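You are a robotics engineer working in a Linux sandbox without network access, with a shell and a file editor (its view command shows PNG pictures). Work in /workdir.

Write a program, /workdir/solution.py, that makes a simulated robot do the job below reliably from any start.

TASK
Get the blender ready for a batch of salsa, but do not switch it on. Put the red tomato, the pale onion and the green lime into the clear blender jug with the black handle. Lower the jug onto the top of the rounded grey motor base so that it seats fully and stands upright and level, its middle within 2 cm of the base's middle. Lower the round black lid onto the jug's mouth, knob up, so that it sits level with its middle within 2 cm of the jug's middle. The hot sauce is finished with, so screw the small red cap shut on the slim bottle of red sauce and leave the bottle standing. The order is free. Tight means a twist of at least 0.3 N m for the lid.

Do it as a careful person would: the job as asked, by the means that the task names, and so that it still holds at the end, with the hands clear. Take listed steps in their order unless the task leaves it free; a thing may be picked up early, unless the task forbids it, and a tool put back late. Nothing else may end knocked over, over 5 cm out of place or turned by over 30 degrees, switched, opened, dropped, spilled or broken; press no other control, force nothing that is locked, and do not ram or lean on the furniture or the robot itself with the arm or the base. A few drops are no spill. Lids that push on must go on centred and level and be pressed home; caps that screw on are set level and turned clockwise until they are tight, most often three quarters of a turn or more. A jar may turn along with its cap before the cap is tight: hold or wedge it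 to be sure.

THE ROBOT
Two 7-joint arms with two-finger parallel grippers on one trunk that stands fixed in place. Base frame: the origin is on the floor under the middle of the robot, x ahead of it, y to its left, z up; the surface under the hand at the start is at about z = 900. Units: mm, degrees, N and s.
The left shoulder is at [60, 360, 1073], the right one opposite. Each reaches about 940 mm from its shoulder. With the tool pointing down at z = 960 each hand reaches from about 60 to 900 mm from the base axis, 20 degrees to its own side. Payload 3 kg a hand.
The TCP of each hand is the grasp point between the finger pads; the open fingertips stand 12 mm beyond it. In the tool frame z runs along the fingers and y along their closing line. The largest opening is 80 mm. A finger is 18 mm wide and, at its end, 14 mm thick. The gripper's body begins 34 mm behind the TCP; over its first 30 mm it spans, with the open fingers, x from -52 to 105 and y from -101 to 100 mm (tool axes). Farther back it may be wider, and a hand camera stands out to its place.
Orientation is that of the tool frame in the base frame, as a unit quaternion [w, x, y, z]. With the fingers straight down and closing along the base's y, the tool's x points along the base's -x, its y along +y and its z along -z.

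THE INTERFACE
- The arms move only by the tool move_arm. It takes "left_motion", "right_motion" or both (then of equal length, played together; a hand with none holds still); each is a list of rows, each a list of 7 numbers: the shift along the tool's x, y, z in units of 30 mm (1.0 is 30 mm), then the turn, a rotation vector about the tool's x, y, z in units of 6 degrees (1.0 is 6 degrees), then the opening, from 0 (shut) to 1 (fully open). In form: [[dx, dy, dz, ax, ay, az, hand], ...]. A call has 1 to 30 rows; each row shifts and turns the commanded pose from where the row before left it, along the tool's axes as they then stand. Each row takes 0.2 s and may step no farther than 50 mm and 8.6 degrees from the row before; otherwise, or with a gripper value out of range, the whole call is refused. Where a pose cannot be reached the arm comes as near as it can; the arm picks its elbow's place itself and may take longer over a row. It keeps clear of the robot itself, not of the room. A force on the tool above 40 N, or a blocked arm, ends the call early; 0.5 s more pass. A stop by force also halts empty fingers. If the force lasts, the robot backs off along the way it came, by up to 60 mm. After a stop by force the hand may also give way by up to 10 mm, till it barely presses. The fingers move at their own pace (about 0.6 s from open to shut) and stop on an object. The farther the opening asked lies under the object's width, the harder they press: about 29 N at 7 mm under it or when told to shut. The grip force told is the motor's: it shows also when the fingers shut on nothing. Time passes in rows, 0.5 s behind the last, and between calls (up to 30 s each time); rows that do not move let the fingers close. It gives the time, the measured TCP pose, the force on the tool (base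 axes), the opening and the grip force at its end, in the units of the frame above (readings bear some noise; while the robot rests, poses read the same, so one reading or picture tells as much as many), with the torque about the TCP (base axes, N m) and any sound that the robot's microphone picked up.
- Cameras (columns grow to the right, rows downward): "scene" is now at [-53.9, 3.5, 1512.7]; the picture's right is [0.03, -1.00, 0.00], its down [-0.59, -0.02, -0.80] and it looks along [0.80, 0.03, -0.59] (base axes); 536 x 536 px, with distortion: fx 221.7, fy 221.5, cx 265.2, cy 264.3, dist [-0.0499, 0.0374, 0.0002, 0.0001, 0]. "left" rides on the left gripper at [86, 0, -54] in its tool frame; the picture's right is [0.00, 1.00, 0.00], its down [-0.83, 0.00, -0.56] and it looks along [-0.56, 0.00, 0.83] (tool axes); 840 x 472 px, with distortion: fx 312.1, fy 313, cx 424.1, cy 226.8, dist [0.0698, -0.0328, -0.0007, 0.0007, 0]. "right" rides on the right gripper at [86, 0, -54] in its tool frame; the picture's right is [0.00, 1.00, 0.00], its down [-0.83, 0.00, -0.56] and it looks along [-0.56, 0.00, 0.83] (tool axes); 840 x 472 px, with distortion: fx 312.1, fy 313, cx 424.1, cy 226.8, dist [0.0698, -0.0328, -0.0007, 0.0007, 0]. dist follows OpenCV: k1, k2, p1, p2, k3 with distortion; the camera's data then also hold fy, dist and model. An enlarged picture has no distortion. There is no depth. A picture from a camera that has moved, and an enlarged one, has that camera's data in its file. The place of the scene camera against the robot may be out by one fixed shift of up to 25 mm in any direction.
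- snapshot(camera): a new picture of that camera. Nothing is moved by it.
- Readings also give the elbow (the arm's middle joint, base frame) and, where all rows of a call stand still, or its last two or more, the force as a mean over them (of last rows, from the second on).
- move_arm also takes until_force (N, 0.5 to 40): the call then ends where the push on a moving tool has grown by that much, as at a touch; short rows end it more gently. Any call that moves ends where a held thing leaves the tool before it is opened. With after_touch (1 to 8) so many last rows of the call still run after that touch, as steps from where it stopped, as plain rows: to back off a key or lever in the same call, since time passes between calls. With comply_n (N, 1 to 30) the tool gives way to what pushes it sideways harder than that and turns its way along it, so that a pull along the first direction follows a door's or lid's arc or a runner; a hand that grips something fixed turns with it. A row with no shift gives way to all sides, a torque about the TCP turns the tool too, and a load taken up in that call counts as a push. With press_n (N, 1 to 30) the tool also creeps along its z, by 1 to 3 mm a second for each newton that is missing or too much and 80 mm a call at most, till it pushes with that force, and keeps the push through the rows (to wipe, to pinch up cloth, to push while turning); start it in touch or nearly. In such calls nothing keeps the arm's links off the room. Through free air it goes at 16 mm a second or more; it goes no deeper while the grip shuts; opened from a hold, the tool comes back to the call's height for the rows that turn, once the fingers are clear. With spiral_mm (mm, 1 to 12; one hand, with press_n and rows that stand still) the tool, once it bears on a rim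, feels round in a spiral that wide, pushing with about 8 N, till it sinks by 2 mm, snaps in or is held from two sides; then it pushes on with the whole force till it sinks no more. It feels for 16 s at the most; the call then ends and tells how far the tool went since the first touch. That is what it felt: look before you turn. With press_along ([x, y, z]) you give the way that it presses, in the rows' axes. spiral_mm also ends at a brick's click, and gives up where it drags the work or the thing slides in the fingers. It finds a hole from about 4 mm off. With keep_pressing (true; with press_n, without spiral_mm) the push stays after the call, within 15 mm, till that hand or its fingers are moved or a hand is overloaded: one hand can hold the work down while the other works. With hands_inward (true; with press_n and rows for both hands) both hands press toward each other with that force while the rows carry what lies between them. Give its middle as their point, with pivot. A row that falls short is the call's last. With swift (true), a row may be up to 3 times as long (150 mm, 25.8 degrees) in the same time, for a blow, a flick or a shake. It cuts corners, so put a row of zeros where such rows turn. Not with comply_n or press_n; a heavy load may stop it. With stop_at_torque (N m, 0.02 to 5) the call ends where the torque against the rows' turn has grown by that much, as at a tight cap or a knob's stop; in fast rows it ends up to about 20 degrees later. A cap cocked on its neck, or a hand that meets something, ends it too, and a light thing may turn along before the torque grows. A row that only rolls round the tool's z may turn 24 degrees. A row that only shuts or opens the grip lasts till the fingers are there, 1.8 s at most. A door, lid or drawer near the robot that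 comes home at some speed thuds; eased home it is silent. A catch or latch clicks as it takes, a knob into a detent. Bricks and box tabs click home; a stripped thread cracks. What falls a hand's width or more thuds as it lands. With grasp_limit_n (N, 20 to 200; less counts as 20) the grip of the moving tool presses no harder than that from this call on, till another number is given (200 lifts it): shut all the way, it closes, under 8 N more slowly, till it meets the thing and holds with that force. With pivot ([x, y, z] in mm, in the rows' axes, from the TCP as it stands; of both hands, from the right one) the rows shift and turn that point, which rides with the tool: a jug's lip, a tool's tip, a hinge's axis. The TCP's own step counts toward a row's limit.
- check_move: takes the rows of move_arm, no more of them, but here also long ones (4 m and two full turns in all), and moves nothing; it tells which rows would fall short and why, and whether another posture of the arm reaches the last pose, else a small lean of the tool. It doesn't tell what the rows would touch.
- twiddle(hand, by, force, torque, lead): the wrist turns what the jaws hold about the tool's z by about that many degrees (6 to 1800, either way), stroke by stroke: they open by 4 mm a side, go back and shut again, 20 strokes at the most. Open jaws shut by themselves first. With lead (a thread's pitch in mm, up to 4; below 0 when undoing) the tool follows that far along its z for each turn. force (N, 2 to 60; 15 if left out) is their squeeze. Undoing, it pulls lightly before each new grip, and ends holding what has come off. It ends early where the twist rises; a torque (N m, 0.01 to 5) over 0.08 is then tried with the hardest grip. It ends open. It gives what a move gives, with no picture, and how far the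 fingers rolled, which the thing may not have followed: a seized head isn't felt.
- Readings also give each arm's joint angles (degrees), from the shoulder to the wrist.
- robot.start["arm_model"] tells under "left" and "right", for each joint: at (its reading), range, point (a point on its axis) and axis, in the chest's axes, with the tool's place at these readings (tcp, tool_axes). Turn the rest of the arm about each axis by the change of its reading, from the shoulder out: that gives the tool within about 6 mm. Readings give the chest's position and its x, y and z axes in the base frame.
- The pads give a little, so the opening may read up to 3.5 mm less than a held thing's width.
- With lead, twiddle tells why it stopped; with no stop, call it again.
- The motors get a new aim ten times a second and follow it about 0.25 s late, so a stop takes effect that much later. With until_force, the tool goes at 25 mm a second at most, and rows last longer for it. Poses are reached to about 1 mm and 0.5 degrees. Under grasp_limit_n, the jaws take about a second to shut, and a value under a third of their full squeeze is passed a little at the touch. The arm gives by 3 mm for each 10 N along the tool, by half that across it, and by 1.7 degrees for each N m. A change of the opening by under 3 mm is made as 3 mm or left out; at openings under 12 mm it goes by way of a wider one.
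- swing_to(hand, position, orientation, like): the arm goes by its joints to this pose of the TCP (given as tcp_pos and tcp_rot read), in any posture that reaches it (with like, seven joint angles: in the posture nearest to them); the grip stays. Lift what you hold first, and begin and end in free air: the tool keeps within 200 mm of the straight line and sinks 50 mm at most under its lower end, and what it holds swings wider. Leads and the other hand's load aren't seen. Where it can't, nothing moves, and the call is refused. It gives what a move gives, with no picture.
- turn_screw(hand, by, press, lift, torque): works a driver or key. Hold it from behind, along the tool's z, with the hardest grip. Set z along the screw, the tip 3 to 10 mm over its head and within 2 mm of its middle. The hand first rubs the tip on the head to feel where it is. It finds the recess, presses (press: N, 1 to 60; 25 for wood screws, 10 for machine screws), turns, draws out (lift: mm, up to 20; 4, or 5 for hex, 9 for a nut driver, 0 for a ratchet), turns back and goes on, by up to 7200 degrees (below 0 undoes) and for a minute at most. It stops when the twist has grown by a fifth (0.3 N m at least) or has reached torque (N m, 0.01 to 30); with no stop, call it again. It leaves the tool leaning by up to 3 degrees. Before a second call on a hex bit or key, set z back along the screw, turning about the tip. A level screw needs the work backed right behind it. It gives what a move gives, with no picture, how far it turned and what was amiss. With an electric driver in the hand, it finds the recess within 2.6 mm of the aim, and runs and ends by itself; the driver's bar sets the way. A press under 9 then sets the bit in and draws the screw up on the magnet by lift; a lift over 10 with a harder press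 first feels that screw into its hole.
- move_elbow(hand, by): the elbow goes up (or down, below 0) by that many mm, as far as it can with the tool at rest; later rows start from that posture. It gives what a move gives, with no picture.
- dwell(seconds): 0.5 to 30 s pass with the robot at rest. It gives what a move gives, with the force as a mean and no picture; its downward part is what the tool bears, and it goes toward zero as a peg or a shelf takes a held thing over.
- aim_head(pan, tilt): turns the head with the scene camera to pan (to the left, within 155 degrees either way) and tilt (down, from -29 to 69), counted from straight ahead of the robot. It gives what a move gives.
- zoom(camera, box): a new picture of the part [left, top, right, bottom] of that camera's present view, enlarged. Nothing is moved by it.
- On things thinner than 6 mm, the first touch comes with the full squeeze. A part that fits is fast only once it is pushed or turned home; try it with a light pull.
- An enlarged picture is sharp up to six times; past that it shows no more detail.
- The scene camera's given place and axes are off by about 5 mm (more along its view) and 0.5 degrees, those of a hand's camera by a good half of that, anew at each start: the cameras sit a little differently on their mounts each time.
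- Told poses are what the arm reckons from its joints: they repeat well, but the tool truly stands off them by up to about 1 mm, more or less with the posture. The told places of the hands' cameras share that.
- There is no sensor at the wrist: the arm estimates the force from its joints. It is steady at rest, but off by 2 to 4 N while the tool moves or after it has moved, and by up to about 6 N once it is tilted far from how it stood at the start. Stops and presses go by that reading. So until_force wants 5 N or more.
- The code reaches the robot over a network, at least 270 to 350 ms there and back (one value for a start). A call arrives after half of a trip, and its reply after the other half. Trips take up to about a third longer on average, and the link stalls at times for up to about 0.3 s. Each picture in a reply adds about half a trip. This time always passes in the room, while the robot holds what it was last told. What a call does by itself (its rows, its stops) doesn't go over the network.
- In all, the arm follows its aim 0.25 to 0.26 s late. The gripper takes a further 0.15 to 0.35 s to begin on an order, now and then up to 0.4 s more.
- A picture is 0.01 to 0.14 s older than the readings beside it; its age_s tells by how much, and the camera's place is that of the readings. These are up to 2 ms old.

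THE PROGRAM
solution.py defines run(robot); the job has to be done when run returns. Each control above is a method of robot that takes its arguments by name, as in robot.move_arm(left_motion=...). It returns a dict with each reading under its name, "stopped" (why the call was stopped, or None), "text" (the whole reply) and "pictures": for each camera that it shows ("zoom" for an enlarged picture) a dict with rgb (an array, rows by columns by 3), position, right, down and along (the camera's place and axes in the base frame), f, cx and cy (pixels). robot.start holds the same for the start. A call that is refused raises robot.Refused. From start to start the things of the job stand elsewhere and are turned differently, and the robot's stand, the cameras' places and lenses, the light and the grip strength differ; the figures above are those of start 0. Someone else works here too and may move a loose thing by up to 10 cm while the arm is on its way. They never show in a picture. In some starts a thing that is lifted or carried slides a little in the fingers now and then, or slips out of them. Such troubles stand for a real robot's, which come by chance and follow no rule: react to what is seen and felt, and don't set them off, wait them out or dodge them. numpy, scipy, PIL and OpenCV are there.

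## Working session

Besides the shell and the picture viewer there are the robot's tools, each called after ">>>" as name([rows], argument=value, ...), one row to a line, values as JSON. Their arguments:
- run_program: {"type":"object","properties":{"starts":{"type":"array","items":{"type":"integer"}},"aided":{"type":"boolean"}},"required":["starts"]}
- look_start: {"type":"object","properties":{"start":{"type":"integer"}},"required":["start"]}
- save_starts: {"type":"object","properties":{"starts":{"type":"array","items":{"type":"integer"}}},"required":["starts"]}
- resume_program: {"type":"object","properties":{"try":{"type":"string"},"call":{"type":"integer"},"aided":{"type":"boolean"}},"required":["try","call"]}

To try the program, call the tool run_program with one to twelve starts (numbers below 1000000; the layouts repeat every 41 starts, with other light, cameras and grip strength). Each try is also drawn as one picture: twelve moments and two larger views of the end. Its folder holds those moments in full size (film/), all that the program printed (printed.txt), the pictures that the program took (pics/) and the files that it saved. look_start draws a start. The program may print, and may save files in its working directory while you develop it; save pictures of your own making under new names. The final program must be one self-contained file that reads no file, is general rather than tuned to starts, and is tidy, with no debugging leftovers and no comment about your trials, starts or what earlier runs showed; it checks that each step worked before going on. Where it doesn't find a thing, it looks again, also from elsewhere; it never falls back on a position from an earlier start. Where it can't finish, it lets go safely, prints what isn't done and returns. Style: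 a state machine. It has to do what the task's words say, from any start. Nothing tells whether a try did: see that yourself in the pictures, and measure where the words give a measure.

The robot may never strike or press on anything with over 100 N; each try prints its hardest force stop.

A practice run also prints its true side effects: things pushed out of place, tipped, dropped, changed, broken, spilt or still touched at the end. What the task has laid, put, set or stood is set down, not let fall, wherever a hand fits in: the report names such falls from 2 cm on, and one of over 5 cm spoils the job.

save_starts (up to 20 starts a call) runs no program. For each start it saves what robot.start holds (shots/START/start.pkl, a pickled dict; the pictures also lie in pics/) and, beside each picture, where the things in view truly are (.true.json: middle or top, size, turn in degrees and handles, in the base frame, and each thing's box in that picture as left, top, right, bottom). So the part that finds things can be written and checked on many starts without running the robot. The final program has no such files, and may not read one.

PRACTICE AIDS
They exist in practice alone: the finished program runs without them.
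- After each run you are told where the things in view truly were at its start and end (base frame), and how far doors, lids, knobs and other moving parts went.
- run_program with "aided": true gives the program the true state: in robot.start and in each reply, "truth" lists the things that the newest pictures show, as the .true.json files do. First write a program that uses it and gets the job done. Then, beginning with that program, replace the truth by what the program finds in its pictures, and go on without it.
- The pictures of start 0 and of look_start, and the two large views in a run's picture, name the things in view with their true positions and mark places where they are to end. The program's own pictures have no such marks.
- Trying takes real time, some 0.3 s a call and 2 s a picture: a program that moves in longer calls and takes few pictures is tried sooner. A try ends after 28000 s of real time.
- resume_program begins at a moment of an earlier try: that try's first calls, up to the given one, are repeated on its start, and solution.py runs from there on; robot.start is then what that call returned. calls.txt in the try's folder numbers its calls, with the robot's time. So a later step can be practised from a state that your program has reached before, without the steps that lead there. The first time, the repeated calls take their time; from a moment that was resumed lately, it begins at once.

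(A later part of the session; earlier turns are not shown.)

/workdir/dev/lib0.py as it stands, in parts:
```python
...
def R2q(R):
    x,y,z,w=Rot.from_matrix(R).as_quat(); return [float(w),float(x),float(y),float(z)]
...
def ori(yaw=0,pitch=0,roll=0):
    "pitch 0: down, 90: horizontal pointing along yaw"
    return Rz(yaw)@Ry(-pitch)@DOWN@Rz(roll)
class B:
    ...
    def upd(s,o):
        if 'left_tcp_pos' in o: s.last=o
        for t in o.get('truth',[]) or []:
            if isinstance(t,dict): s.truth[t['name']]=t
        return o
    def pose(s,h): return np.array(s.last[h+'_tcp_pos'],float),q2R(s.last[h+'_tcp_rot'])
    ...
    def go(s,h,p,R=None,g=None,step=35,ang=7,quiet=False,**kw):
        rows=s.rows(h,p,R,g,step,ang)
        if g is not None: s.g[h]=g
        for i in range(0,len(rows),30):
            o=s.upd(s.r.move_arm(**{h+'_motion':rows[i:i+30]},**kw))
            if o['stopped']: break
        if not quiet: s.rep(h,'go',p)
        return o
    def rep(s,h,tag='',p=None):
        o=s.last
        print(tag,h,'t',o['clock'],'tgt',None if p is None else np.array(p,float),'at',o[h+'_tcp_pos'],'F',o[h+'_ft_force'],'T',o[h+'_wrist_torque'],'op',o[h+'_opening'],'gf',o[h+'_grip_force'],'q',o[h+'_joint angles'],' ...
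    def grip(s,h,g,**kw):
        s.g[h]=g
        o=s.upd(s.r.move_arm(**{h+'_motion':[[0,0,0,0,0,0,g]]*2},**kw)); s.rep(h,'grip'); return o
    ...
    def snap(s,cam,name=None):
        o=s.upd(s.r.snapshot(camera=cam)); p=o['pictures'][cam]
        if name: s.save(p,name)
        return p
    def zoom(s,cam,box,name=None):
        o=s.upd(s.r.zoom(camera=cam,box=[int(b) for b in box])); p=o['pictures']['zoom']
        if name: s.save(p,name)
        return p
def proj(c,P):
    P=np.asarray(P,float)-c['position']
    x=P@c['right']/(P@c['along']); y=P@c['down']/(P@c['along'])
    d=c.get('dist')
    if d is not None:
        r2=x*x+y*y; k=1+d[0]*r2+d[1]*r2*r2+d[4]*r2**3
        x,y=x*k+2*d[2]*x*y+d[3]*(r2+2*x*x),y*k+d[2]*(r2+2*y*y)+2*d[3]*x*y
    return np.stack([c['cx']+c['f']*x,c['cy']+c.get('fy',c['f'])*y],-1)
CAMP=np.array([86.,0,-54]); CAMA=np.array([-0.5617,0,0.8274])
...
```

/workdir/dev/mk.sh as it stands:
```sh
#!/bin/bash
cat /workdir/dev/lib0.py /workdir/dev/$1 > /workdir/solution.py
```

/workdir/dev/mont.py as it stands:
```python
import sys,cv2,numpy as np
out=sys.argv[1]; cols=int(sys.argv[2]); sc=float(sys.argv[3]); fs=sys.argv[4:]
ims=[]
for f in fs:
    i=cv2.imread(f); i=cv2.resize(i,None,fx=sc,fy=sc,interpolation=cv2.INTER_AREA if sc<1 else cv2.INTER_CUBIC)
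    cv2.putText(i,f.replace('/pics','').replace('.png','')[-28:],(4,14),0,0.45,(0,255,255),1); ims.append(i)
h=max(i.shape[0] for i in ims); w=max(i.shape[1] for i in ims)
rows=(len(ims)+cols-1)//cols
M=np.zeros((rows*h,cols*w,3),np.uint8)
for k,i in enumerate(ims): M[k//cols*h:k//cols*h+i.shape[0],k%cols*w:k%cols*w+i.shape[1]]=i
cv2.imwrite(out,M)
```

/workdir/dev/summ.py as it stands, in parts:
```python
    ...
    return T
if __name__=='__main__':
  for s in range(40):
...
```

```bash
cd /workdir/runs/004_start0; ls . pics film; cat calls.txt; head -c 3500 printed.txt; cd /workdir; python3 dev/mont.py v/a.png 2 1 runs/004_start0/{z_bottle,z_neck,z_cap,z_base,z_bottle2,z_neck2}.png;  python3 dev/mont.py v/b.png 2 1 runs/004_start0/{l1,z_jug,l2,z_jug2,z_lid,z_lid2,l4,z_base2}.png
```

```text
.:
calls.txt
film
film.png
l1.pkl
l1.png
l2.pkl
l2.png
l3.pkl
l3.png
l4.pkl
l4.png
pics
printed.txt
r1.pkl
r1.png
r2.pkl
r2.png
s1.pkl
s1.png
solution.py
z_base.pkl
z_base.png
z_base2.pkl
z_base2.png
z_bottle.pkl
z_bottle.png
z_bottle2.pkl
z_bottle2.png
z_cap.pkl
z_cap.png
z_jug.pkl
z_jug.png
z_jug2.pkl
z_jug2.png
z_lid.pkl
z_lid.png
z_lid2.pkl
z_lid2.png
z_neck.pkl
z_neck.png
z_neck2.pkl
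z_neck2.png
z_scene.pkl
z_scene.png

film:
00_0s.png
01_7s.png
02_7s.png
03_14s.png
04_14s.png
05_19s.png
06_19s.png
07_24s.png
08_24s.png
09_27s.png
10_27s.png
11_28s.png

pics:
000_left.json
000_left.png
000_right.json
000_right.png
000_scene.json
000_scene.png
002_right.json
002_right.png
003_zoom.json
003_zoom.png
004_zoom.json
004_zoom.png
005_zoom.json
005_zoom.png
006_zoom.json
006_zoom.png
009_right.json
009_right.png
010_zoom.json
010_zoom.png
011_zoom.json
011_zoom.png
015_left.json
015_left.png
016_zoom.json
016_zoom.png
017_zoom.json
017_zoom.png
019_left.json
019_left.png
020_zoom.json
020_zoom.png
021_zoom.json
021_zoom.png
024_left.json
024_left.png
025_zoom.json
025_zoom.png
029_left.json
029_left.png
030_scene.json
030_scene.png
031_zoom.json
031_zoom.png
1 2.2 s move_arm
2 2.5 s snapshot
3 3.0 s zoom
4 3.6 s zoom
5 4.2 s zoom
6 4.7 s zoom
7 7.2 s move_arm
8 7.6 s snapshot
9 8.1 s zoom
10 8.6 s zoom
11 11.7 s move_arm
12 13.7 s move_arm
13 14.0 s snapshot
14 14.5 s zoom
15 15.0 s zoom
16 17.4 s move_arm
17 17.7 s snapshot
18 18.3 s zoom
19 18.9 s zoom
20 20.7 s move_arm
21 21.0 s snapshot
22 21.6 s zoom
23 24.3 s move_arm
24 26.6 s move_arm
25 26.9 s snapshot
26 27.5 s snapshot
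27 28.0 s zoom
dict_keys(['stopped', 'text', 'clock', 'left_tcp_pos', 'left_tcp_rot', 'left_ft_force', 'left_wrist_torque', 'left_opening', 'left_grip_force', 'left_joint angles', 'left_elbow', 'right_tcp_pos', 'right_tcp_rot', 'right_ft_force', 'right_wrist_torque', 'right_opening', 'right_grip_force', 'right_joint angles', 'right_elbow', 'chest position', 'chest axes', 'head pan, tilt', 'truth', 'pictures', 'arm_model'])
[{'name': 'tomato', 'centre': [522.0, -209.0, 925.0], 'size': [66.0, 66.0, 50.0], 'yaw': 128.0, 'tilt': 0, 'foot_top_z': [900.0, 950.0]}, {'name': 'blender jug', 'centre': [663.0, 152.0, 1003.0], 'size': [190.0, 136.0, 205.0], 'yaw': -90.0, 'tilt': 0, 'foot_top_z': [900.0, 1105.0], 'handles': [[663.0, 69.0, 1027.0]]}, {'name': 'onion', 'centre': [499.0, 9.0, 939.0], 'size': [74.0, 74.0, 78.0], 'yaw': -109.0, 'tilt': 0, 'foot_top_z': [900.0, 978.0]}, {'name': 'lime', 'centre': [491.0, -109.0, 923.0], 'size': [59.0, 48.0, 46.0], 'yaw': -28.0, 'tilt': 0, 'foot_top_z': [900.0, 946.0]}, {'name': 'blender', 'centre': [706.0, -102.0, 975.0], 'size': [170.0, 170.0, 150.0], 'yaw': -101.0, 'tilt': 0, 'foot_top_z': [900.0, 1050.0]}, {'name': 'blender lid', 'centre': [495.0, 204.0, 919.0], 'size': [148.0, 144.0, 39.0], 'yaw': 97.0, 'tilt': 0, 'foot_top_z': [900.0, 939.0], 'handles': [[495.0, 204.0, 933.0]]}, {'name': 'hot sauce bottle', 'centre': [815.0, -246.0, 991.0], 'size': [46.0, 46.0, 183.0], 'yaw': 56.0, 'tilt': 0, 'foot_top_z': [900.0, 1083.0]}, {'name': 'microwave time dial', 'centre': [483.0, 362.0, 1057.0], 'handles': [[480.0, 362.0, 1057.0]], 'moves': 'turns', 'axis': [1.0, 0.0, 0.0], 'pivot': [494.0, 362.0, 1057.0], 'now': 0.0, 'shut_open': [0.0, 330.0]}]
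['Refused', 'start']
go right t 2.2 tgt [ 520. -246. 1200.] at [519.6, -246.4, 1200.5] F [0.4, -0.8, 1.6] T [-0.03, -0.18, 0.05] op 79.9 gf 0.0 q [5.3, -16.0, 7.4, 116.8, 2.1, 79.2, 12.1] stop None []
clock: 2.2
left_tcp_pos: [390.4, 126.7, 1415.0]
left_tcp_rot: [-0.001, 0.0, 1.0, 0.0]
left_ft_force: [-0.4, -0.5, -0.5]
left_wrist_torque: [0.11, -0.02, -0.14]
left_opening: 79.9
left_grip_force: 0.1
left_joint angles: [28.0, -15.9, 5.3, 83.4, 1.6, 112.5, 33.7]
left_elbow: [50.2, 357.2, 1399.0]
right_tcp_pos: [519.6, -246.4, 1200.5]
right_tcp_rot: [-0.001, 0.0, 1.0, 0.0]
right_ft_force: [0.4, -0.8, 1.6]
right_wrist_torque: [-0.03, -0.18, 0.05]
right_opening: 79.9
right_grip_force: 0.0
right_joint angles: [5.3, -16.0, 7.4, 116.8, 2.1, 79.2, 12.1]
right_elbow: [51.1, -350.1, 1399.1]
right joints allow a turn about the tool's z of: [110.0, -230.0]
chest position: [-0.2, -0.2, 1073.1]
chest axes: [[1.0, 0.0, 0.0003], [0.0, 1.0, 0.0], [-0.0003, 0.0, 1.0]]
head pan, tilt: [1.8, 36.5]
dict_keys(['stopped', 'text', 'clock', 'left_tcp_pos', 'left_tcp_rot', 'left_ft_force', 'left_wrist_torque', 'left_opening', 'left_grip_force', 'left_joint angles', 'left_elbow', 'right_tcp_pos', 'right_tcp_rot', 'right_ft_force', 'right_wrist_torque', 'right_opening', 'right_grip_force', 'right_joint angles', 'right_elbow', "right joints allow a turn about the tool's z of", 'chest position', 'chest axes', 'head pan, tilt', 'truth', 'pictures']) dict_keys([])
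bottle {'position': array([ 433.3, -246. , 1255.2]), 'right': array([ 0.,  1., -0.]), 'down': array([ 0.8, -0. ,  0.6]), 'along': array([ 0.6, -0. , -0.8]), 'f': 847.5, 'cx': 420.5, 'cy': -100.1, 'age_s': 0.049} (475, 840, 3)
neck {'position': array([ 433.3, -246. , 1255.2]), 'right': array([ 0.,  1., -0.]), 'down': array([ 0.8, -0. ,  0.6]), 'along': arr
```

View /workdir/v/a.png

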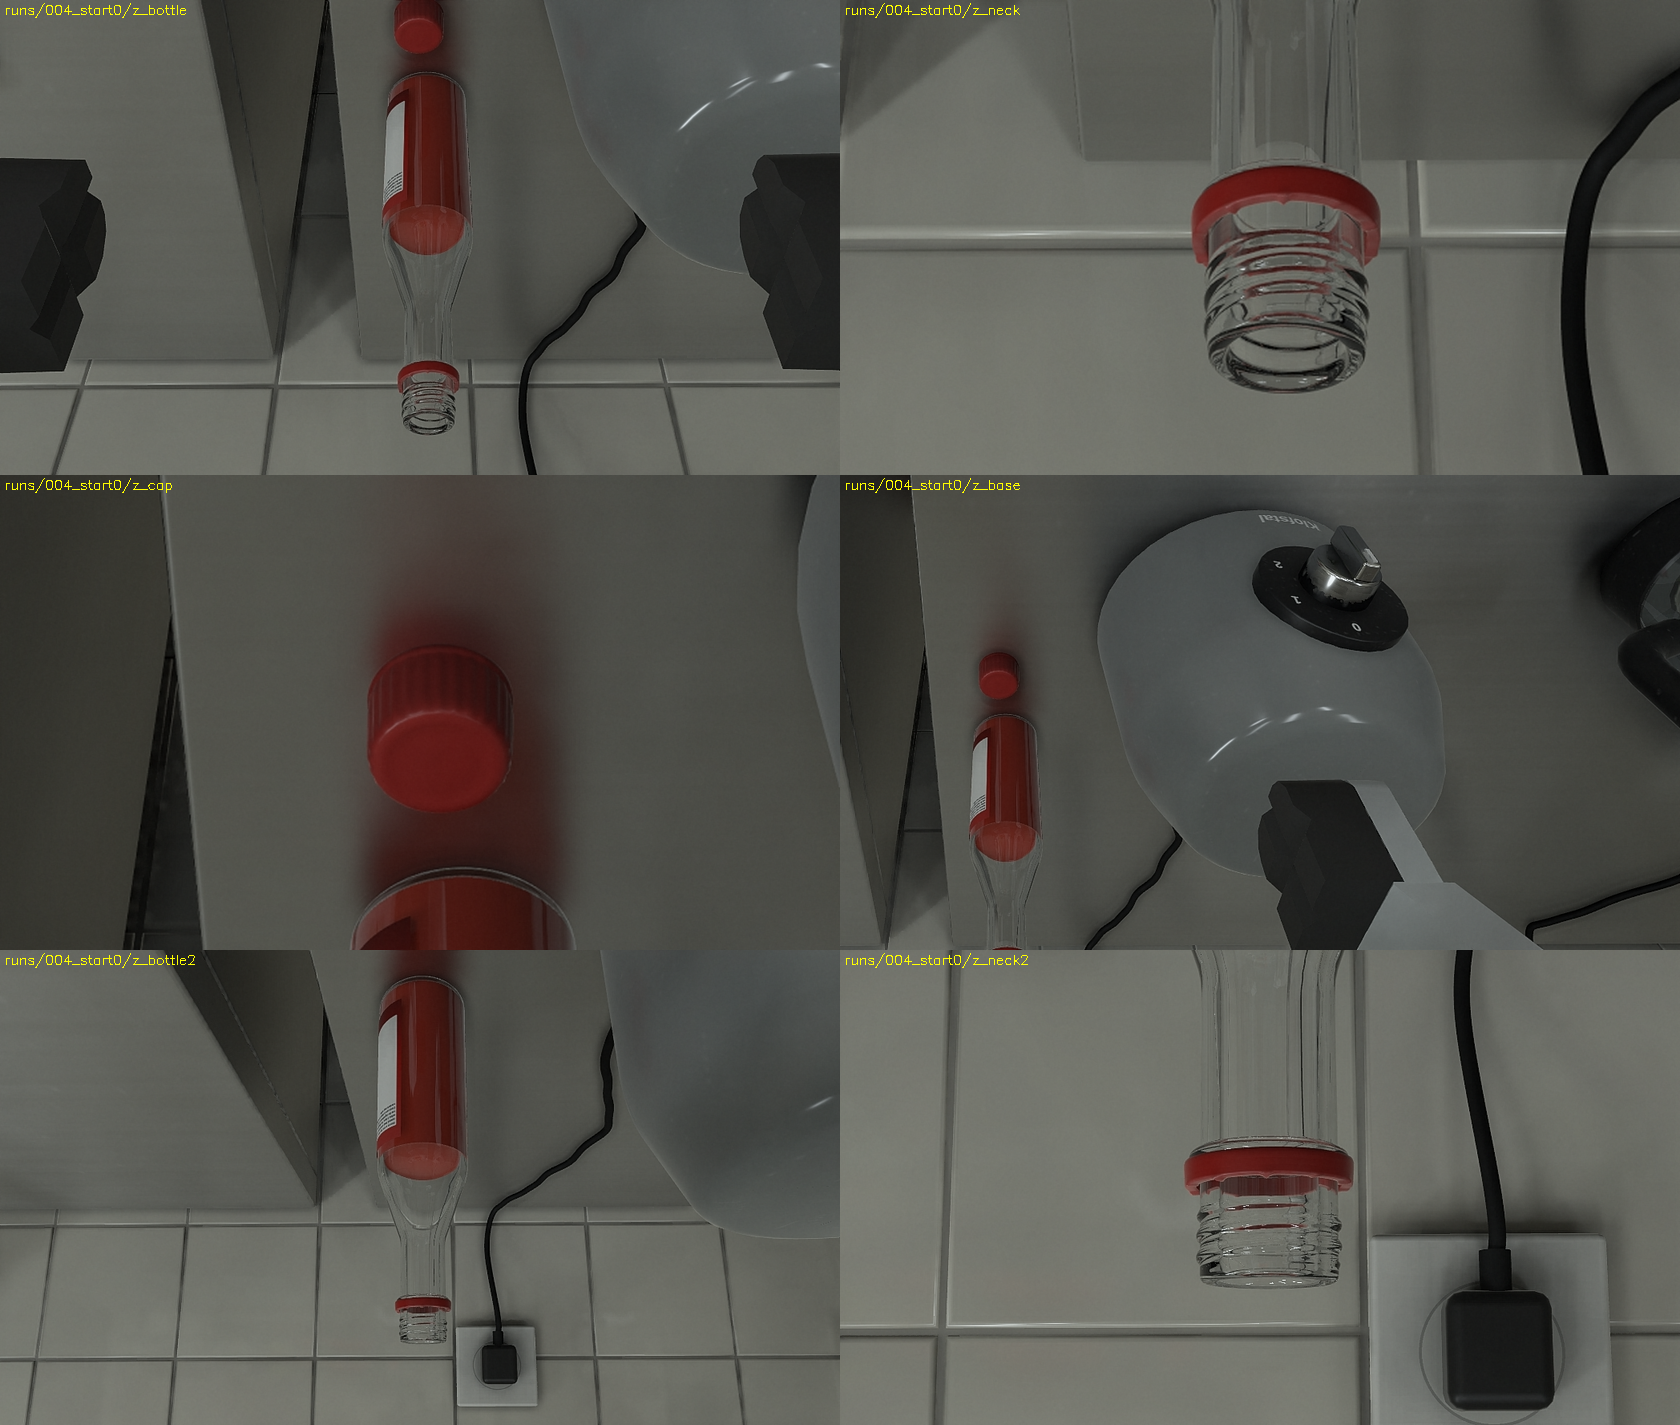

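View /workdir/v/b.png

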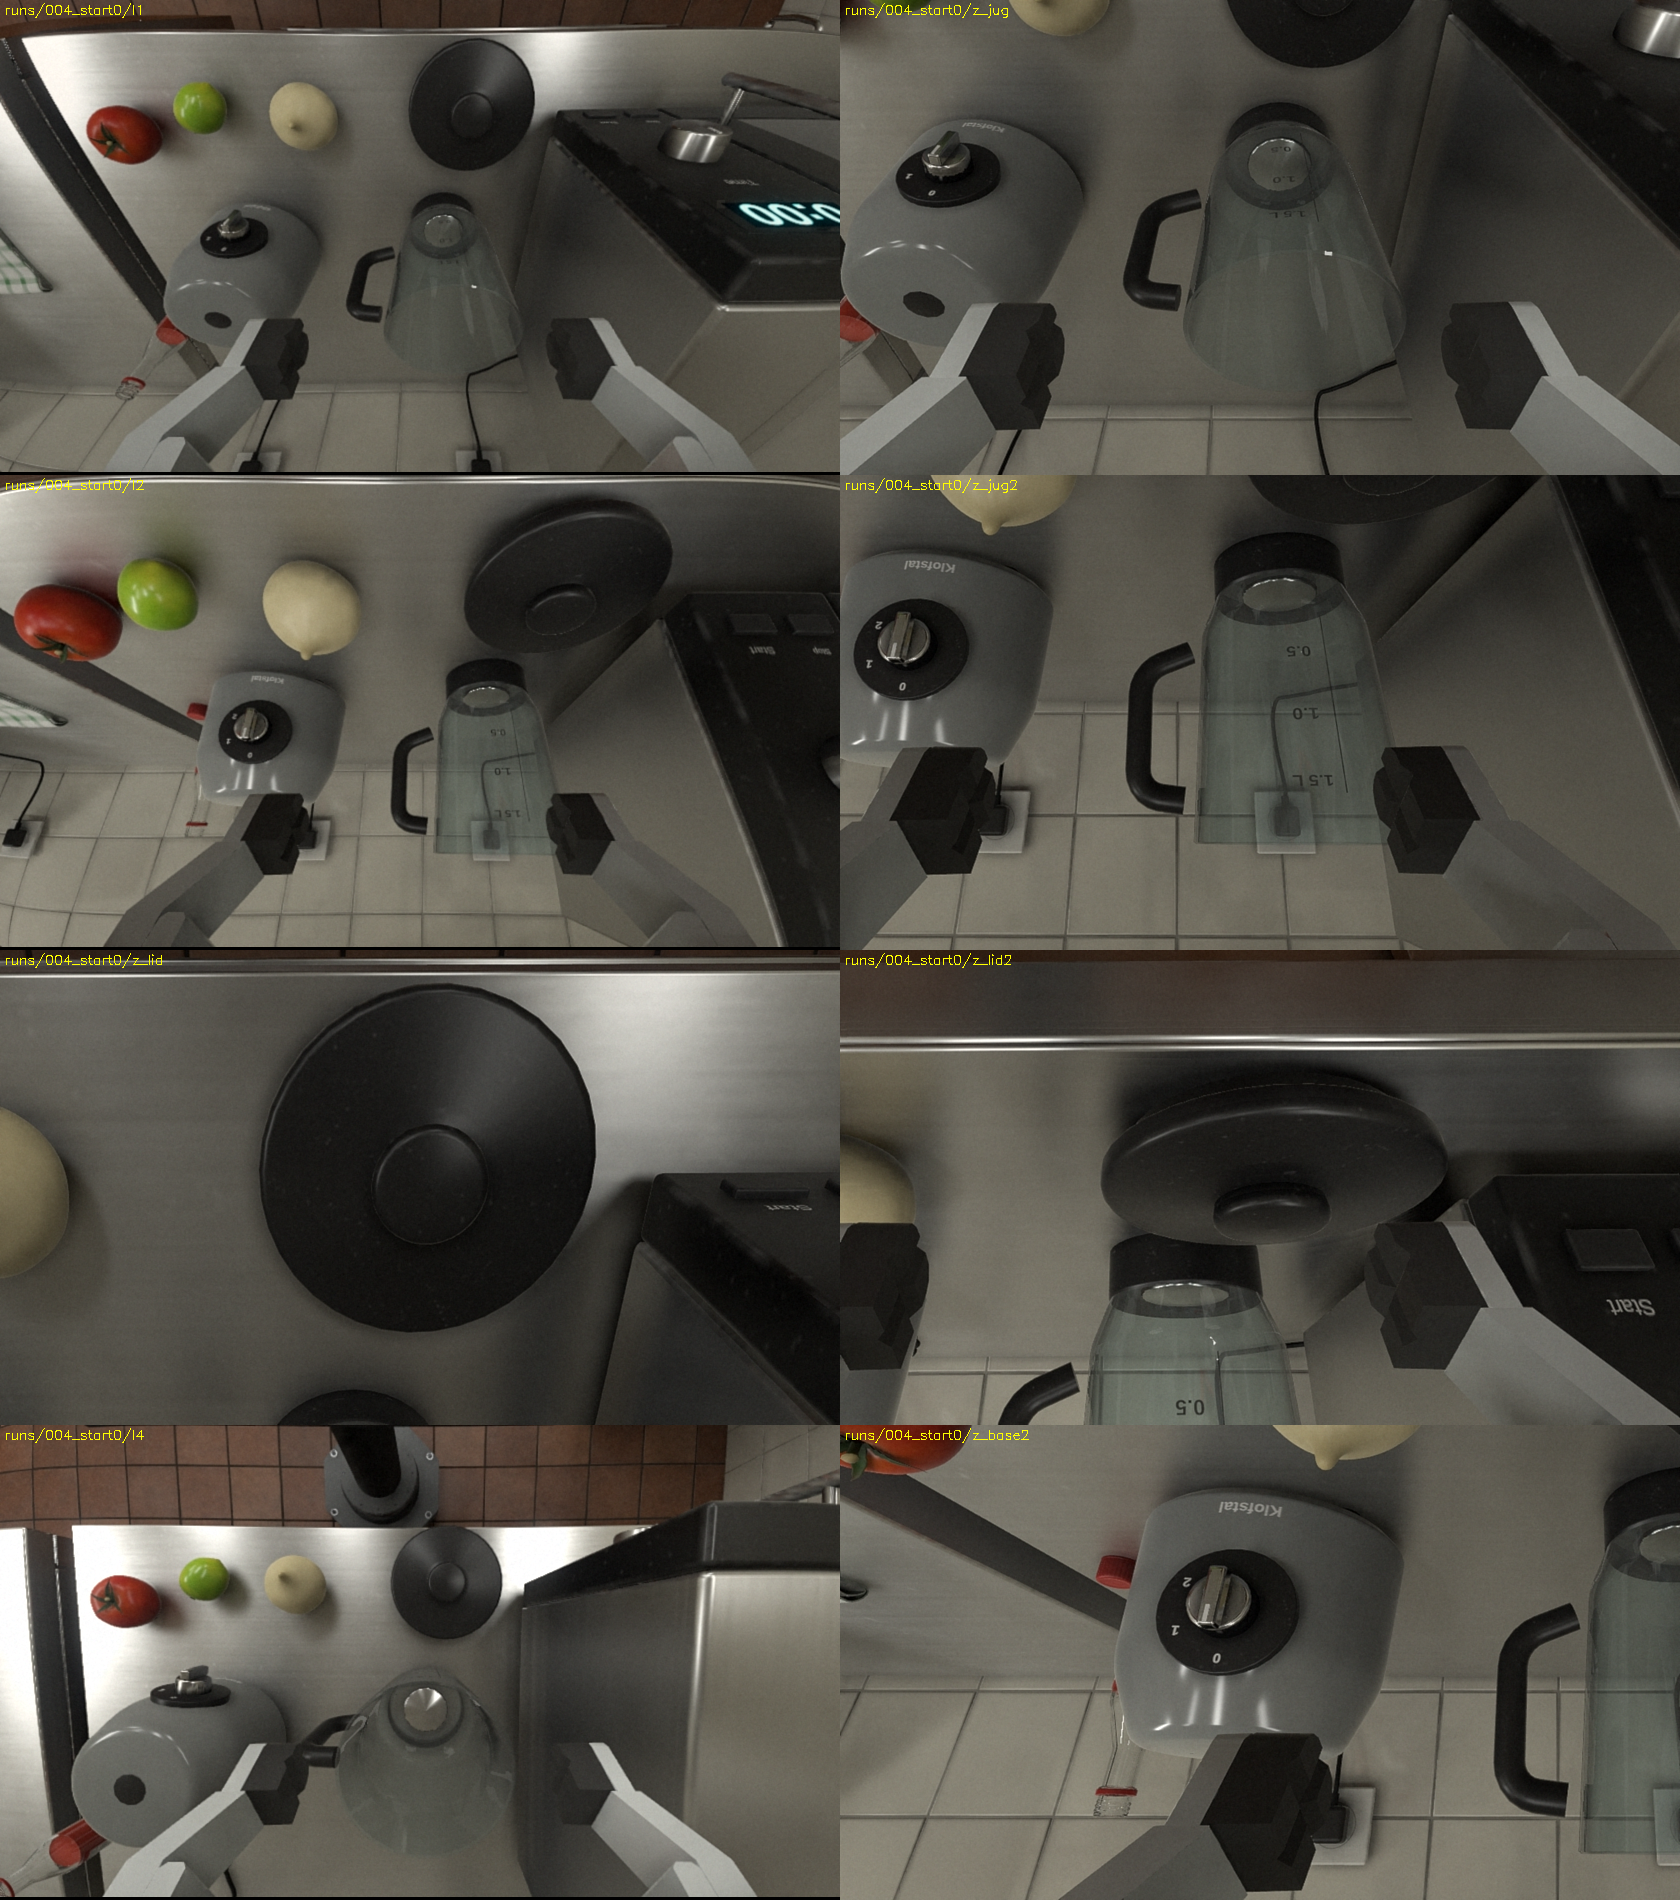

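```bash
cd /workdir; cat > dev/rect.py <<'E'
import sys; sys.path.insert(0,'/workdir/dev')
from lib0 import *
def rect(pk,xy,w,z0,z1,s,normal=None,gain=1.6):
    c=pickle.load(open(pk,'rb'))[0]
    d=np.array(xy,float)-c['position'][:2]; d/=np.linalg.norm(d)
    if normal is not None: d=np.array(normal,float)
    t=np.array([d[1],-d[0],0])
    u=np.arange(-w,w,1/s); z=np.arange(z1,z0,-1/s)
    P=np.array([*xy,0.])+u[None,:,None]*t+z[:,None,None]*np.array([0,0,1.])
    m=proj(c,P).astype(np.float32)
    im=cv2.remap(c['rgb'][...,::-1].copy(),m[...,0],m[...,1],cv2.INTER_CUBIC)
    im=np.clip(im*float(gain),0,255).astype(np.uint8)
    o=im.copy()
    g=10 if s<8 else 5
    for k in range(int(np.ceil(z0/g))*g,z1,g):
        y=int((z1-k)*s); cv2.line(o,(0,y),(o.shape[1],y),(0,255,255),1); cv2.putText(im,str(k-900),(0,y+4),0,0.35,(0,255,255),1);cv2.putText(o,str(k-900),(0,y+4),0,0.35,(0,255,255),1)
    for k in range(-w//g*g,w,g):
        x=int((k+w)*s); cv2.line(o,(x,0),(x,o.shape[0]),(0,255,255) if k else (0,0,255),1)
        if k%(2*g)==0:
            for q in (im,o): cv2.putText(q,str(k),(x-8,10),0,0.35,(0,255,255),1)
    print(pk,c['position'])
    return cv2.addWeighted(im,0.75,o,0.25,0)
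def cat(ims):
    h=max(i.shape[0] for i in ims)
    return np.hstack([np.pad(i,((0,h-i.shape[0]),(0,4),(0,0))) for i in ims])
if __name__=='__main__':
    D='runs/004_start0/'
    cv2.imwrite('v/a.png',cat([rect(D+'z_jug2.pkl',(663,177),130,885,1120,4,normal=(1,0)),rect(D+'z_base2.pkl',(706,-102),110,885,1070,4)]))
    cv2.imwrite('v/b.png',cat([rect(D+'z_bottle2.pkl',(815,-246),40,890,1100,4),rect(D+'z_neck2.pkl',(815,-246),25,1040,1095,14),rect(D+'z_lid2.pkl',(495,204),90,880,970,4.5,gain=3)]))
E
python3 dev/rect.py
```

```text
runs/004_start0/z_jug2.pkl [ 298.6  100.1 1101.7]
runs/004_start0/z_base2.pkl [ 298.6  100.1 1101.7]
runs/004_start0/z_bottle2.pkl [ 580.7 -245.3 1107.4]
runs/004_start0/z_neck2.pkl [ 580.8 -245.3 1107.4]
runs/004_start0/z_lid2.pkl [ 250.1  149.8 1020.1]
```

View /workdir/v/a.png

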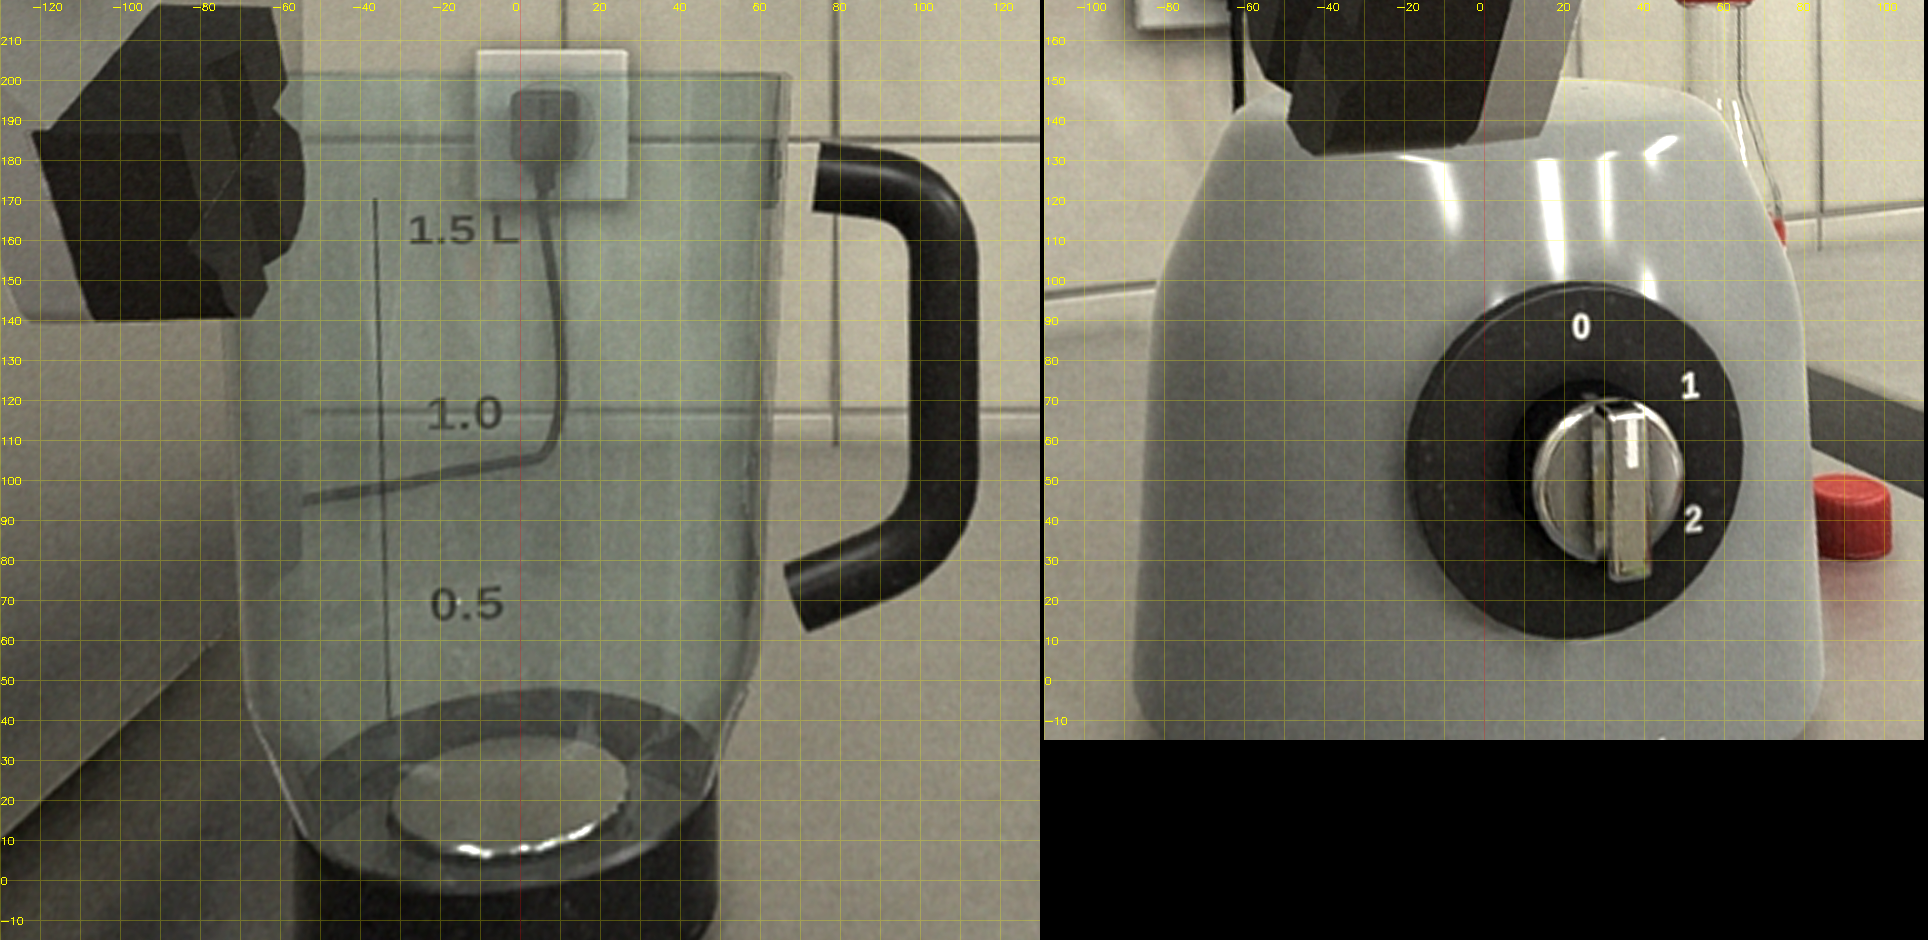

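View /workdir/v/b.png

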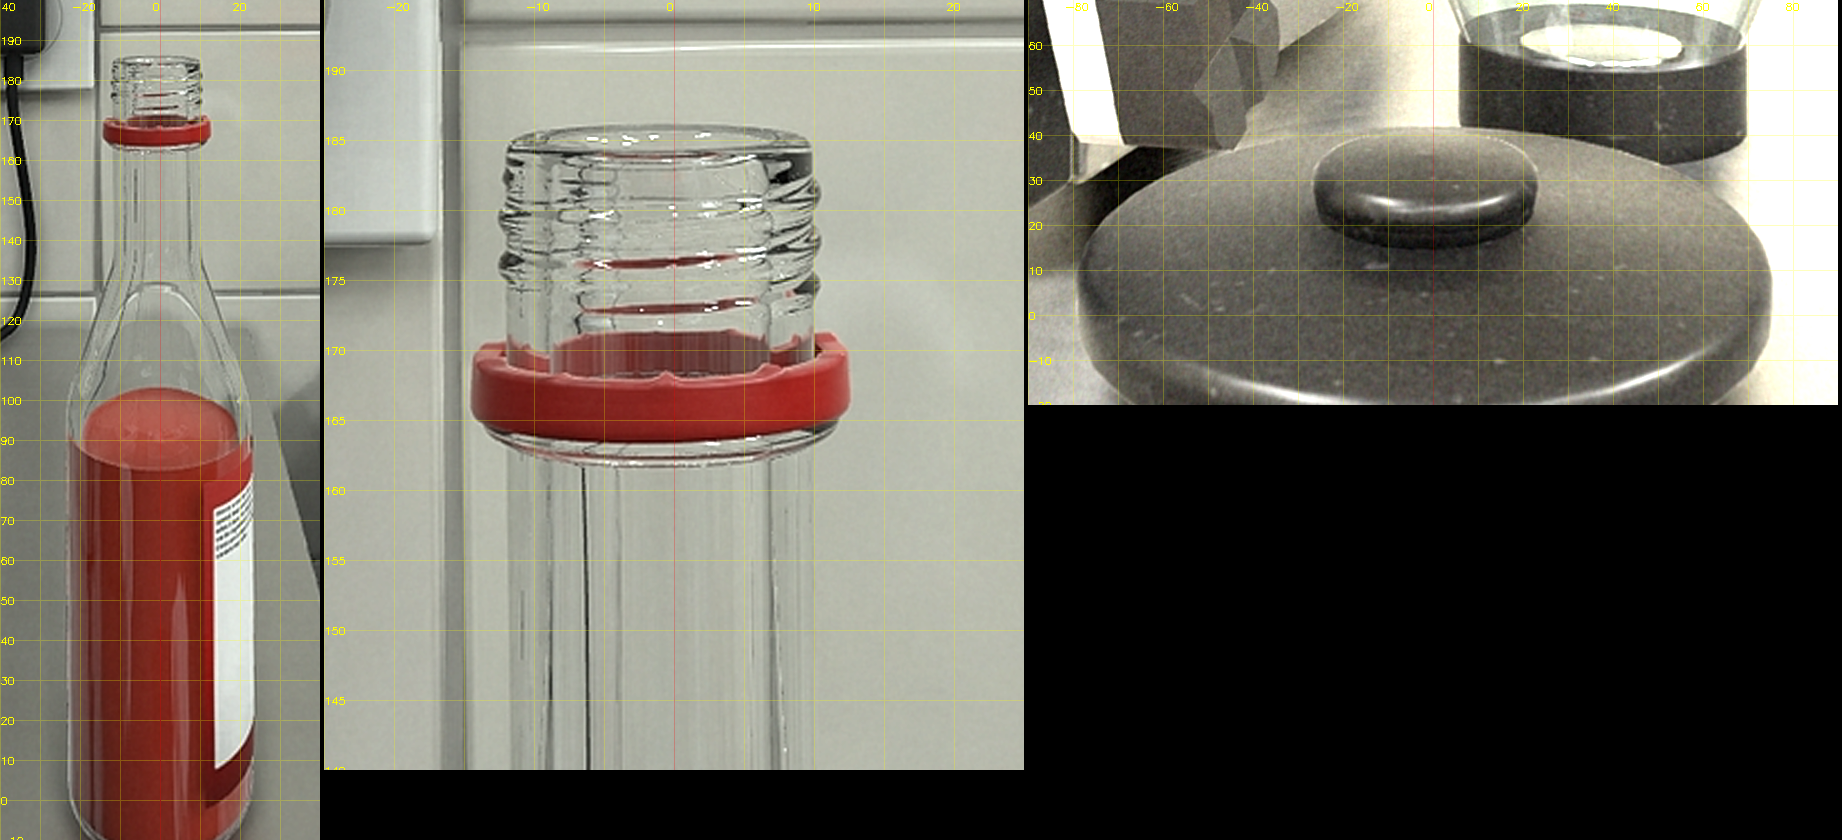

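```bash
cd /workdir; cat > dev/kin0.py <<'E'
def rodr(ax,t):
    K=np.array([[0,-ax[2],ax[1]],[ax[2],0,-ax[0]],[-ax[1],ax[0],0]])
    return np.eye(3)+np.sin(t)[:,None,None]*K+(1-np.cos(t))[:,None,None]*(K@K)
class Kin:
    def __init__(s,start,h):
        m=start['arm_model'][h]; c=np.array(start['chest position'])
        s.at=np.array(m['at']); s.lo,s.hi=np.array(m['range']).T
        s.pt=np.array(m['point'])+c; s.ax=np.array(m['axis']); s.ax/=np.linalg.norm(s.ax,axis=1)[:,None]
        s.tcp=np.array(m['tcp'])+c; s.R=Rot.from_matrix(np.array(m['tool_axes']).T).as_matrix()
    def chain(s,q):
        q=np.atleast_2d(q); n=len(q); R=np.broadcast_to(np.eye(3),(n,3,3)); t=np.zeros((n,3)); Rs=[];ts=[]
        for j in range(7):
            Q=rodr(s.ax[j],np.radians(q[:,j]-s.at[j]))
            t=t+np.einsum('nij,nj->ni',R,s.pt[j]-Q@s.pt[j]); R=R@Q; Rs.append(R); ts.append(t)
        return np.stack(Rs,1),np.stack(ts,1)
    def fk(s,q):
        R,t=s.chain(q); return R[:,6]@s.tcp+t[:,6],R[:,6]@s.R
    def ik(s,p,Rt,q0,it=60):
        q=np.atleast_2d(q0).astype(float).copy()
        for _ in range(it):
            R,t=s.chain(q); pp=R[:,6]@s.tcp+t[:,6]; RR=R[:,6]@s.R
            ax=np.einsum('njab,jb->nja',R,s.ax); pt=np.einsum('njab,jb->nja',R,s.pt)+t
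            J=np.concatenate([np.cross(ax,pp[:,None]-pt)/300,ax],2).transpose(0,2,1)
            e=np.concatenate([(p-pp)/300,Rot.from_matrix(Rt@RR.transpose(0,2,1)).as_rotvec()],1)
            dq=np.einsum('nij,ni->nj',J,np.linalg.solve(J@J.transpose(0,2,1)+1e-3*np.eye(6),e[...,None])[...,0])
            dq*=np.minimum(1,0.4/(np.abs(dq).max(1,keepdims=True)+1e-9))
            q=np.clip(q+np.degrees(dq),s.lo+3,s.hi-3)
        return q,np.linalg.norm(e,axis=1)*300
def solve(b,h,p,R,near=None,n=200):
    k=Kin(b.r.start if 'arm_model' in b.r.start else pickle.load(open('/workdir/shots/0/start.pkl','rb')),h)
    q0=np.array(b.last[h+'_joint angles']) if near is None else np.array(near)
    rng=np.random.default_rng(0)
    S=q0+rng.normal(size=(n,7))*[30,20,30,20,60,40,120]; S[0]=q0
    q,e=k.ik(np.array(p,float),R,np.clip(S,k.lo,k.hi))
    Rs,ts=k.chain(q); el=Rs[:,2]@k.pt[3]+ts[:,2]
    cost=e*100+np.linalg.norm((q-q0)*[1,1,1,1,.5,.5,.2],axis=1)-el[:,2]*0.5+np.maximum(0,20-np.minimum(q-k.lo,k.hi-q)).sum(1)*5
    i=np.argmin(cost); print('ik',q[i],round(e[i],2),'elbow',el[i]); return q[i]
def swing(b,h,p,R,near=None):
    q=solve(b,h,p,R,near)
    b.upd(b.r.swing_to(hand=h,position=[float(x) for x in p],orientation=R2q(R),like=[float(x) for x in q])); b.rep(h,'swing',p)
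def look(b,cam,P,half,name):
    if cam=='scene': c=b.snap('scene')
    else:
        p,R=b.pose(cam); c=dict(position=p+R@CAMP,right=R[:,1],down=R@np.array([-.8274,0,-.5617]),along=R@CAMA,f=312,cx=424,cy=227)
    u=proj(c,P); W,H=(535,535) if cam=='scene' else (839,471)
    return b.zoom(cam,[max(0,u[0]-half),max(0,u[1]-half),min(W,u[0]+half),min(H,u[1]+half)],name)
E
cat > dev/mk.sh <<'E'
#!/bin/bash
cat /workdir/dev/lib0.py /workdir/dev/kin0.py /workdir/dev/$1 > /workdir/solution.py
E
cat > dev/e2.py <<'E'
def run(robot):
    b=B(robot)
    # left camera looks at the right hand
    b.go('right',[450,-330,1250],ori(0,0))
    R=ori(-90,56)
    swing(b,'left',[450,50,1320],R)
    b.snap('left','a0')
    look(b,'left',[450,-330,1340],150,'h0')
    b.go('right',[450,-330,1250],ori(0,0,90))
    look(b,'left',[450,-330,1340],150,'h1')
    look(b,'left',[450,-330,1265],50,'h1z')
    b.grip('right',0.2)
    look(b,'left',[450,-330,1265],50,'h1zz')
    b.grip('right',1)
    b.go('right',[450,-330,1250],ori(0,0,0))
    b.go('right',[450,-330,1250],ori(0,0,-90))
    look(b,'left',[450,-330,1340],150,'h2')
    b.go('right',[450,-330,1250],ori(0,0,-180))
    look(b,'left',[450,-330,1340],150,'h3')
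    look(b,'left',[450,-330,1265],50,'h3z')
    b.snap('scene','s0')
    b.go('right',[450,-330,1250],ori(0,0,-90))
    b.go('right',[450,-330,1250],ori(0,0,0))
    b.go('right',[450,-450,1300],ori(0,45,0))
    b.snap('right','room_r1')
    b.go('right',[450,-450,1300],ori(0,75,0))
    b.snap('right','room_r2')
    swing(b,'left',[400,250,1400],ori(0,60))
    b.snap('left','room_l1')
    b.go('left',[450,50,1400],ori(0,60))
    b.snap('left','room_l2')
    b.go('left',[450,100,1400],ori(0,0))
    b.snap('left','room_l3')
    b.go('left',[350,500,1400],ori(0,0))
    b.snap('left','room_l4')
    b.snap('scene','s1')
    b.upd(robot.aim_head(pan=0,tilt=0))
    b.snap('scene','s2')
E
dev/mk.sh e2.py
```

```text
(no output)
```

>>> run_program(starts=[0], aided=true)

```text
start 0: the program crashed; ended at 41 s after 24 calls; force stops 0; side effects: none; picture: runs/005_start0/film.png
truly, at the start (base frame, mm): tomato middle [522.0, -209.0, 925.0], turned 128.0 degrees; blender jug middle [663.0, 152.0, 1003.0], turned -90.0 degrees; onion middle [499.0, 9.0, 939.0], turned -109.0 degrees; lime middle [491.0, -109.0, 923.0], turned -28.0 degrees; blender middle [706.0, -102.0, 975.0], turned -101.0 degrees; blender lid middle [495.0, 204.0, 919.0], turned 97.0 degrees; hot sauce bottle middle [815.0, -246.0, 991.0], turned 56.0 degrees; microwave time dial middle [483.0, 362.0, 1057.0], turned to 0.0 degrees (shut 0.0, open 330.0)
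truly, at the end (base frame, mm): tomato middle [522.0, -209.0, 925.0], turned 128.0 degrees; blender jug middle [663.0, 152.0, 1003.0], turned -90.0 degrees; onion middle [499.0, 9.0, 939.0], turned -109.0 degrees; lime middle [491.0, -109.0, 923.0], turned -28.0 degrees; blender middle [706.0, -102.0, 975.0], turned -101.0 degrees; blender lid middle [495.0, 204.0, 919.0], turned 97.0 degrees; hot sauce bottle middle [815.0, -246.0, 991.0], turned 56.0 degrees; blender speed dial middle [615.0, -85.0, 985.0], turned to 0.0 degrees (shut 0.0, open 120.0); blender drive middle [706.0, -102.0, 1046.0], turned to -0.0 degrees (shut 0.0, open 180.0); microwave time dial middle [483.0, 362.0, 1057.0], turned to 0.0 degrees (shut 0.0, open 330.0)
truly, parts that move: microwave time dial turns from 0 (shut) to 330 (open) degrees: 0 at the start, 0 to 0 on the way, 0 at the end; blender speed dial turns from 0 (shut) to 120 (open) degrees: 0 at the start, 0 to 0 on the way, 0 at the end; blender drive turns from 0 (shut) to 180 (open) degrees: -0 at the start, -0 to -0 on the way, -0 at the end
0 q [-15.0, -30.5, 14.3, 121.3, 7.0, 88.6, 87.0] stop None []
grip right t 16.0 tgt None at [450.4, -330.1, 1249.8] F [-0.1, 0.2, 1.2] T [-0.1, -0.18, 0.08] op 79.5 gf 0.0 q [-15.0, -30.5, 14.3, 121.3, 7.0, 88.6, 87.0] stop None []
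go right t 19.4 tgt [ 450. -330. 1250.] at [450.4, -329.6, 1250.2] F [-1.0, -0.2, 0.5] T [-0.05, -0.28, -0.01] op 79.5 gf 0.0 q [3.5, -29.4, 0.7, 121.5, 0.4, 88.0, 4.2] stop None []
go right t 22.9 tgt [ 450. -330. 1250.] at [450.0, -330.0, 1249.7] F [0.0, -0.6, 0.8] T [-0.21, 0.03, 0.02] op 79.5 gf 0.1 q [21.8, -30.5, -12.9, 121.6, -6.3, 88.2, -79.6] stop None []
go right t 26.8 tgt [ 450. -330. 1250.] at [450.0, -329.5, 1250.4] F [0.3, -0.9, 0.1] T [0.02, -0.26, -0.02] op 79.5 gf 0.0 q [41.0, -34.1, -25.9, 121.2, -14.7, 90.0, -160.7] stop None []
go right t 31.8 tgt [ 450. -330. 1250.] at [450.3, -330.1, 1250.1] F [-0.9, -1.3, 1.0] T [-0.14, -0.33, 0.08] op 79.5 gf 0.1 q [20.9, -30.2, -12.2, 121.3, -5.9, 88.5, -79.3] stop None []
go right t 35.2 tgt [ 450. -330. 1250.] at [450.2, -329.8, 1249.9] F [-0.6, 0.4, 1.0] T [-0.05, -0.28, 0.26] op 79.5 gf 0.1 q [2.2, -29.6, 1.6, 121.8, 0.9, 87.6, 3.5] stop None []
go right t 37.4 tgt [ 450. -450. 1300.] at [449.2, -450.4, 1301.1] F [0.8, -2.1, 1.2] T [-0.1, -0.06, 0.44] op 79.5 gf 0.1 q [0.8, -52.8, -12.4, 145.6, -3.4, 42.1, -9.3] stop None []
go right t 39.8 tgt [ 450. -450. 1300.] at [451.0, -449.9, 1299.8] F [-1.9, -2.6, 1.0] T [-0.25, -0.25, 0.5] op 79.5 gf 0.0 q [5.8, -57.8, -18.7, 164.0, -2.7, -1.9, -13.6] stop None []
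ik [ 17.9 -59.8   3.7 141.8 -23.   42.6  30.3] 0.0 elbow [-162.1  425.9 1303.1]
Traceback (most recent call last):
  File "solution.py", line 145, in run
    swing(b,'left',[400,250,1400],ori(0,60))
    ~~~~~^^^^^^^^^^^^^^^^^^^^^^^^^^^^^^^^^^^
  File "solution.py", line 111, in swing
    b.upd(b.r.swing_to(hand=h,position=[float(x) for x in p],orientation=R2q(R),like=[float(x) for x in q])); b.rep(h,'swing',p)
          ~~~~~~~~~~~~^^^^^^^^^^^^^^^^^^^^^^^^^^^^^^^^^^^^^^^^^^^^^^^^^^^^^^^^^^^^^^^^^^^^^^^^^^^^^^^^^^^^^
Refused: it found no way there; nothing moved
```

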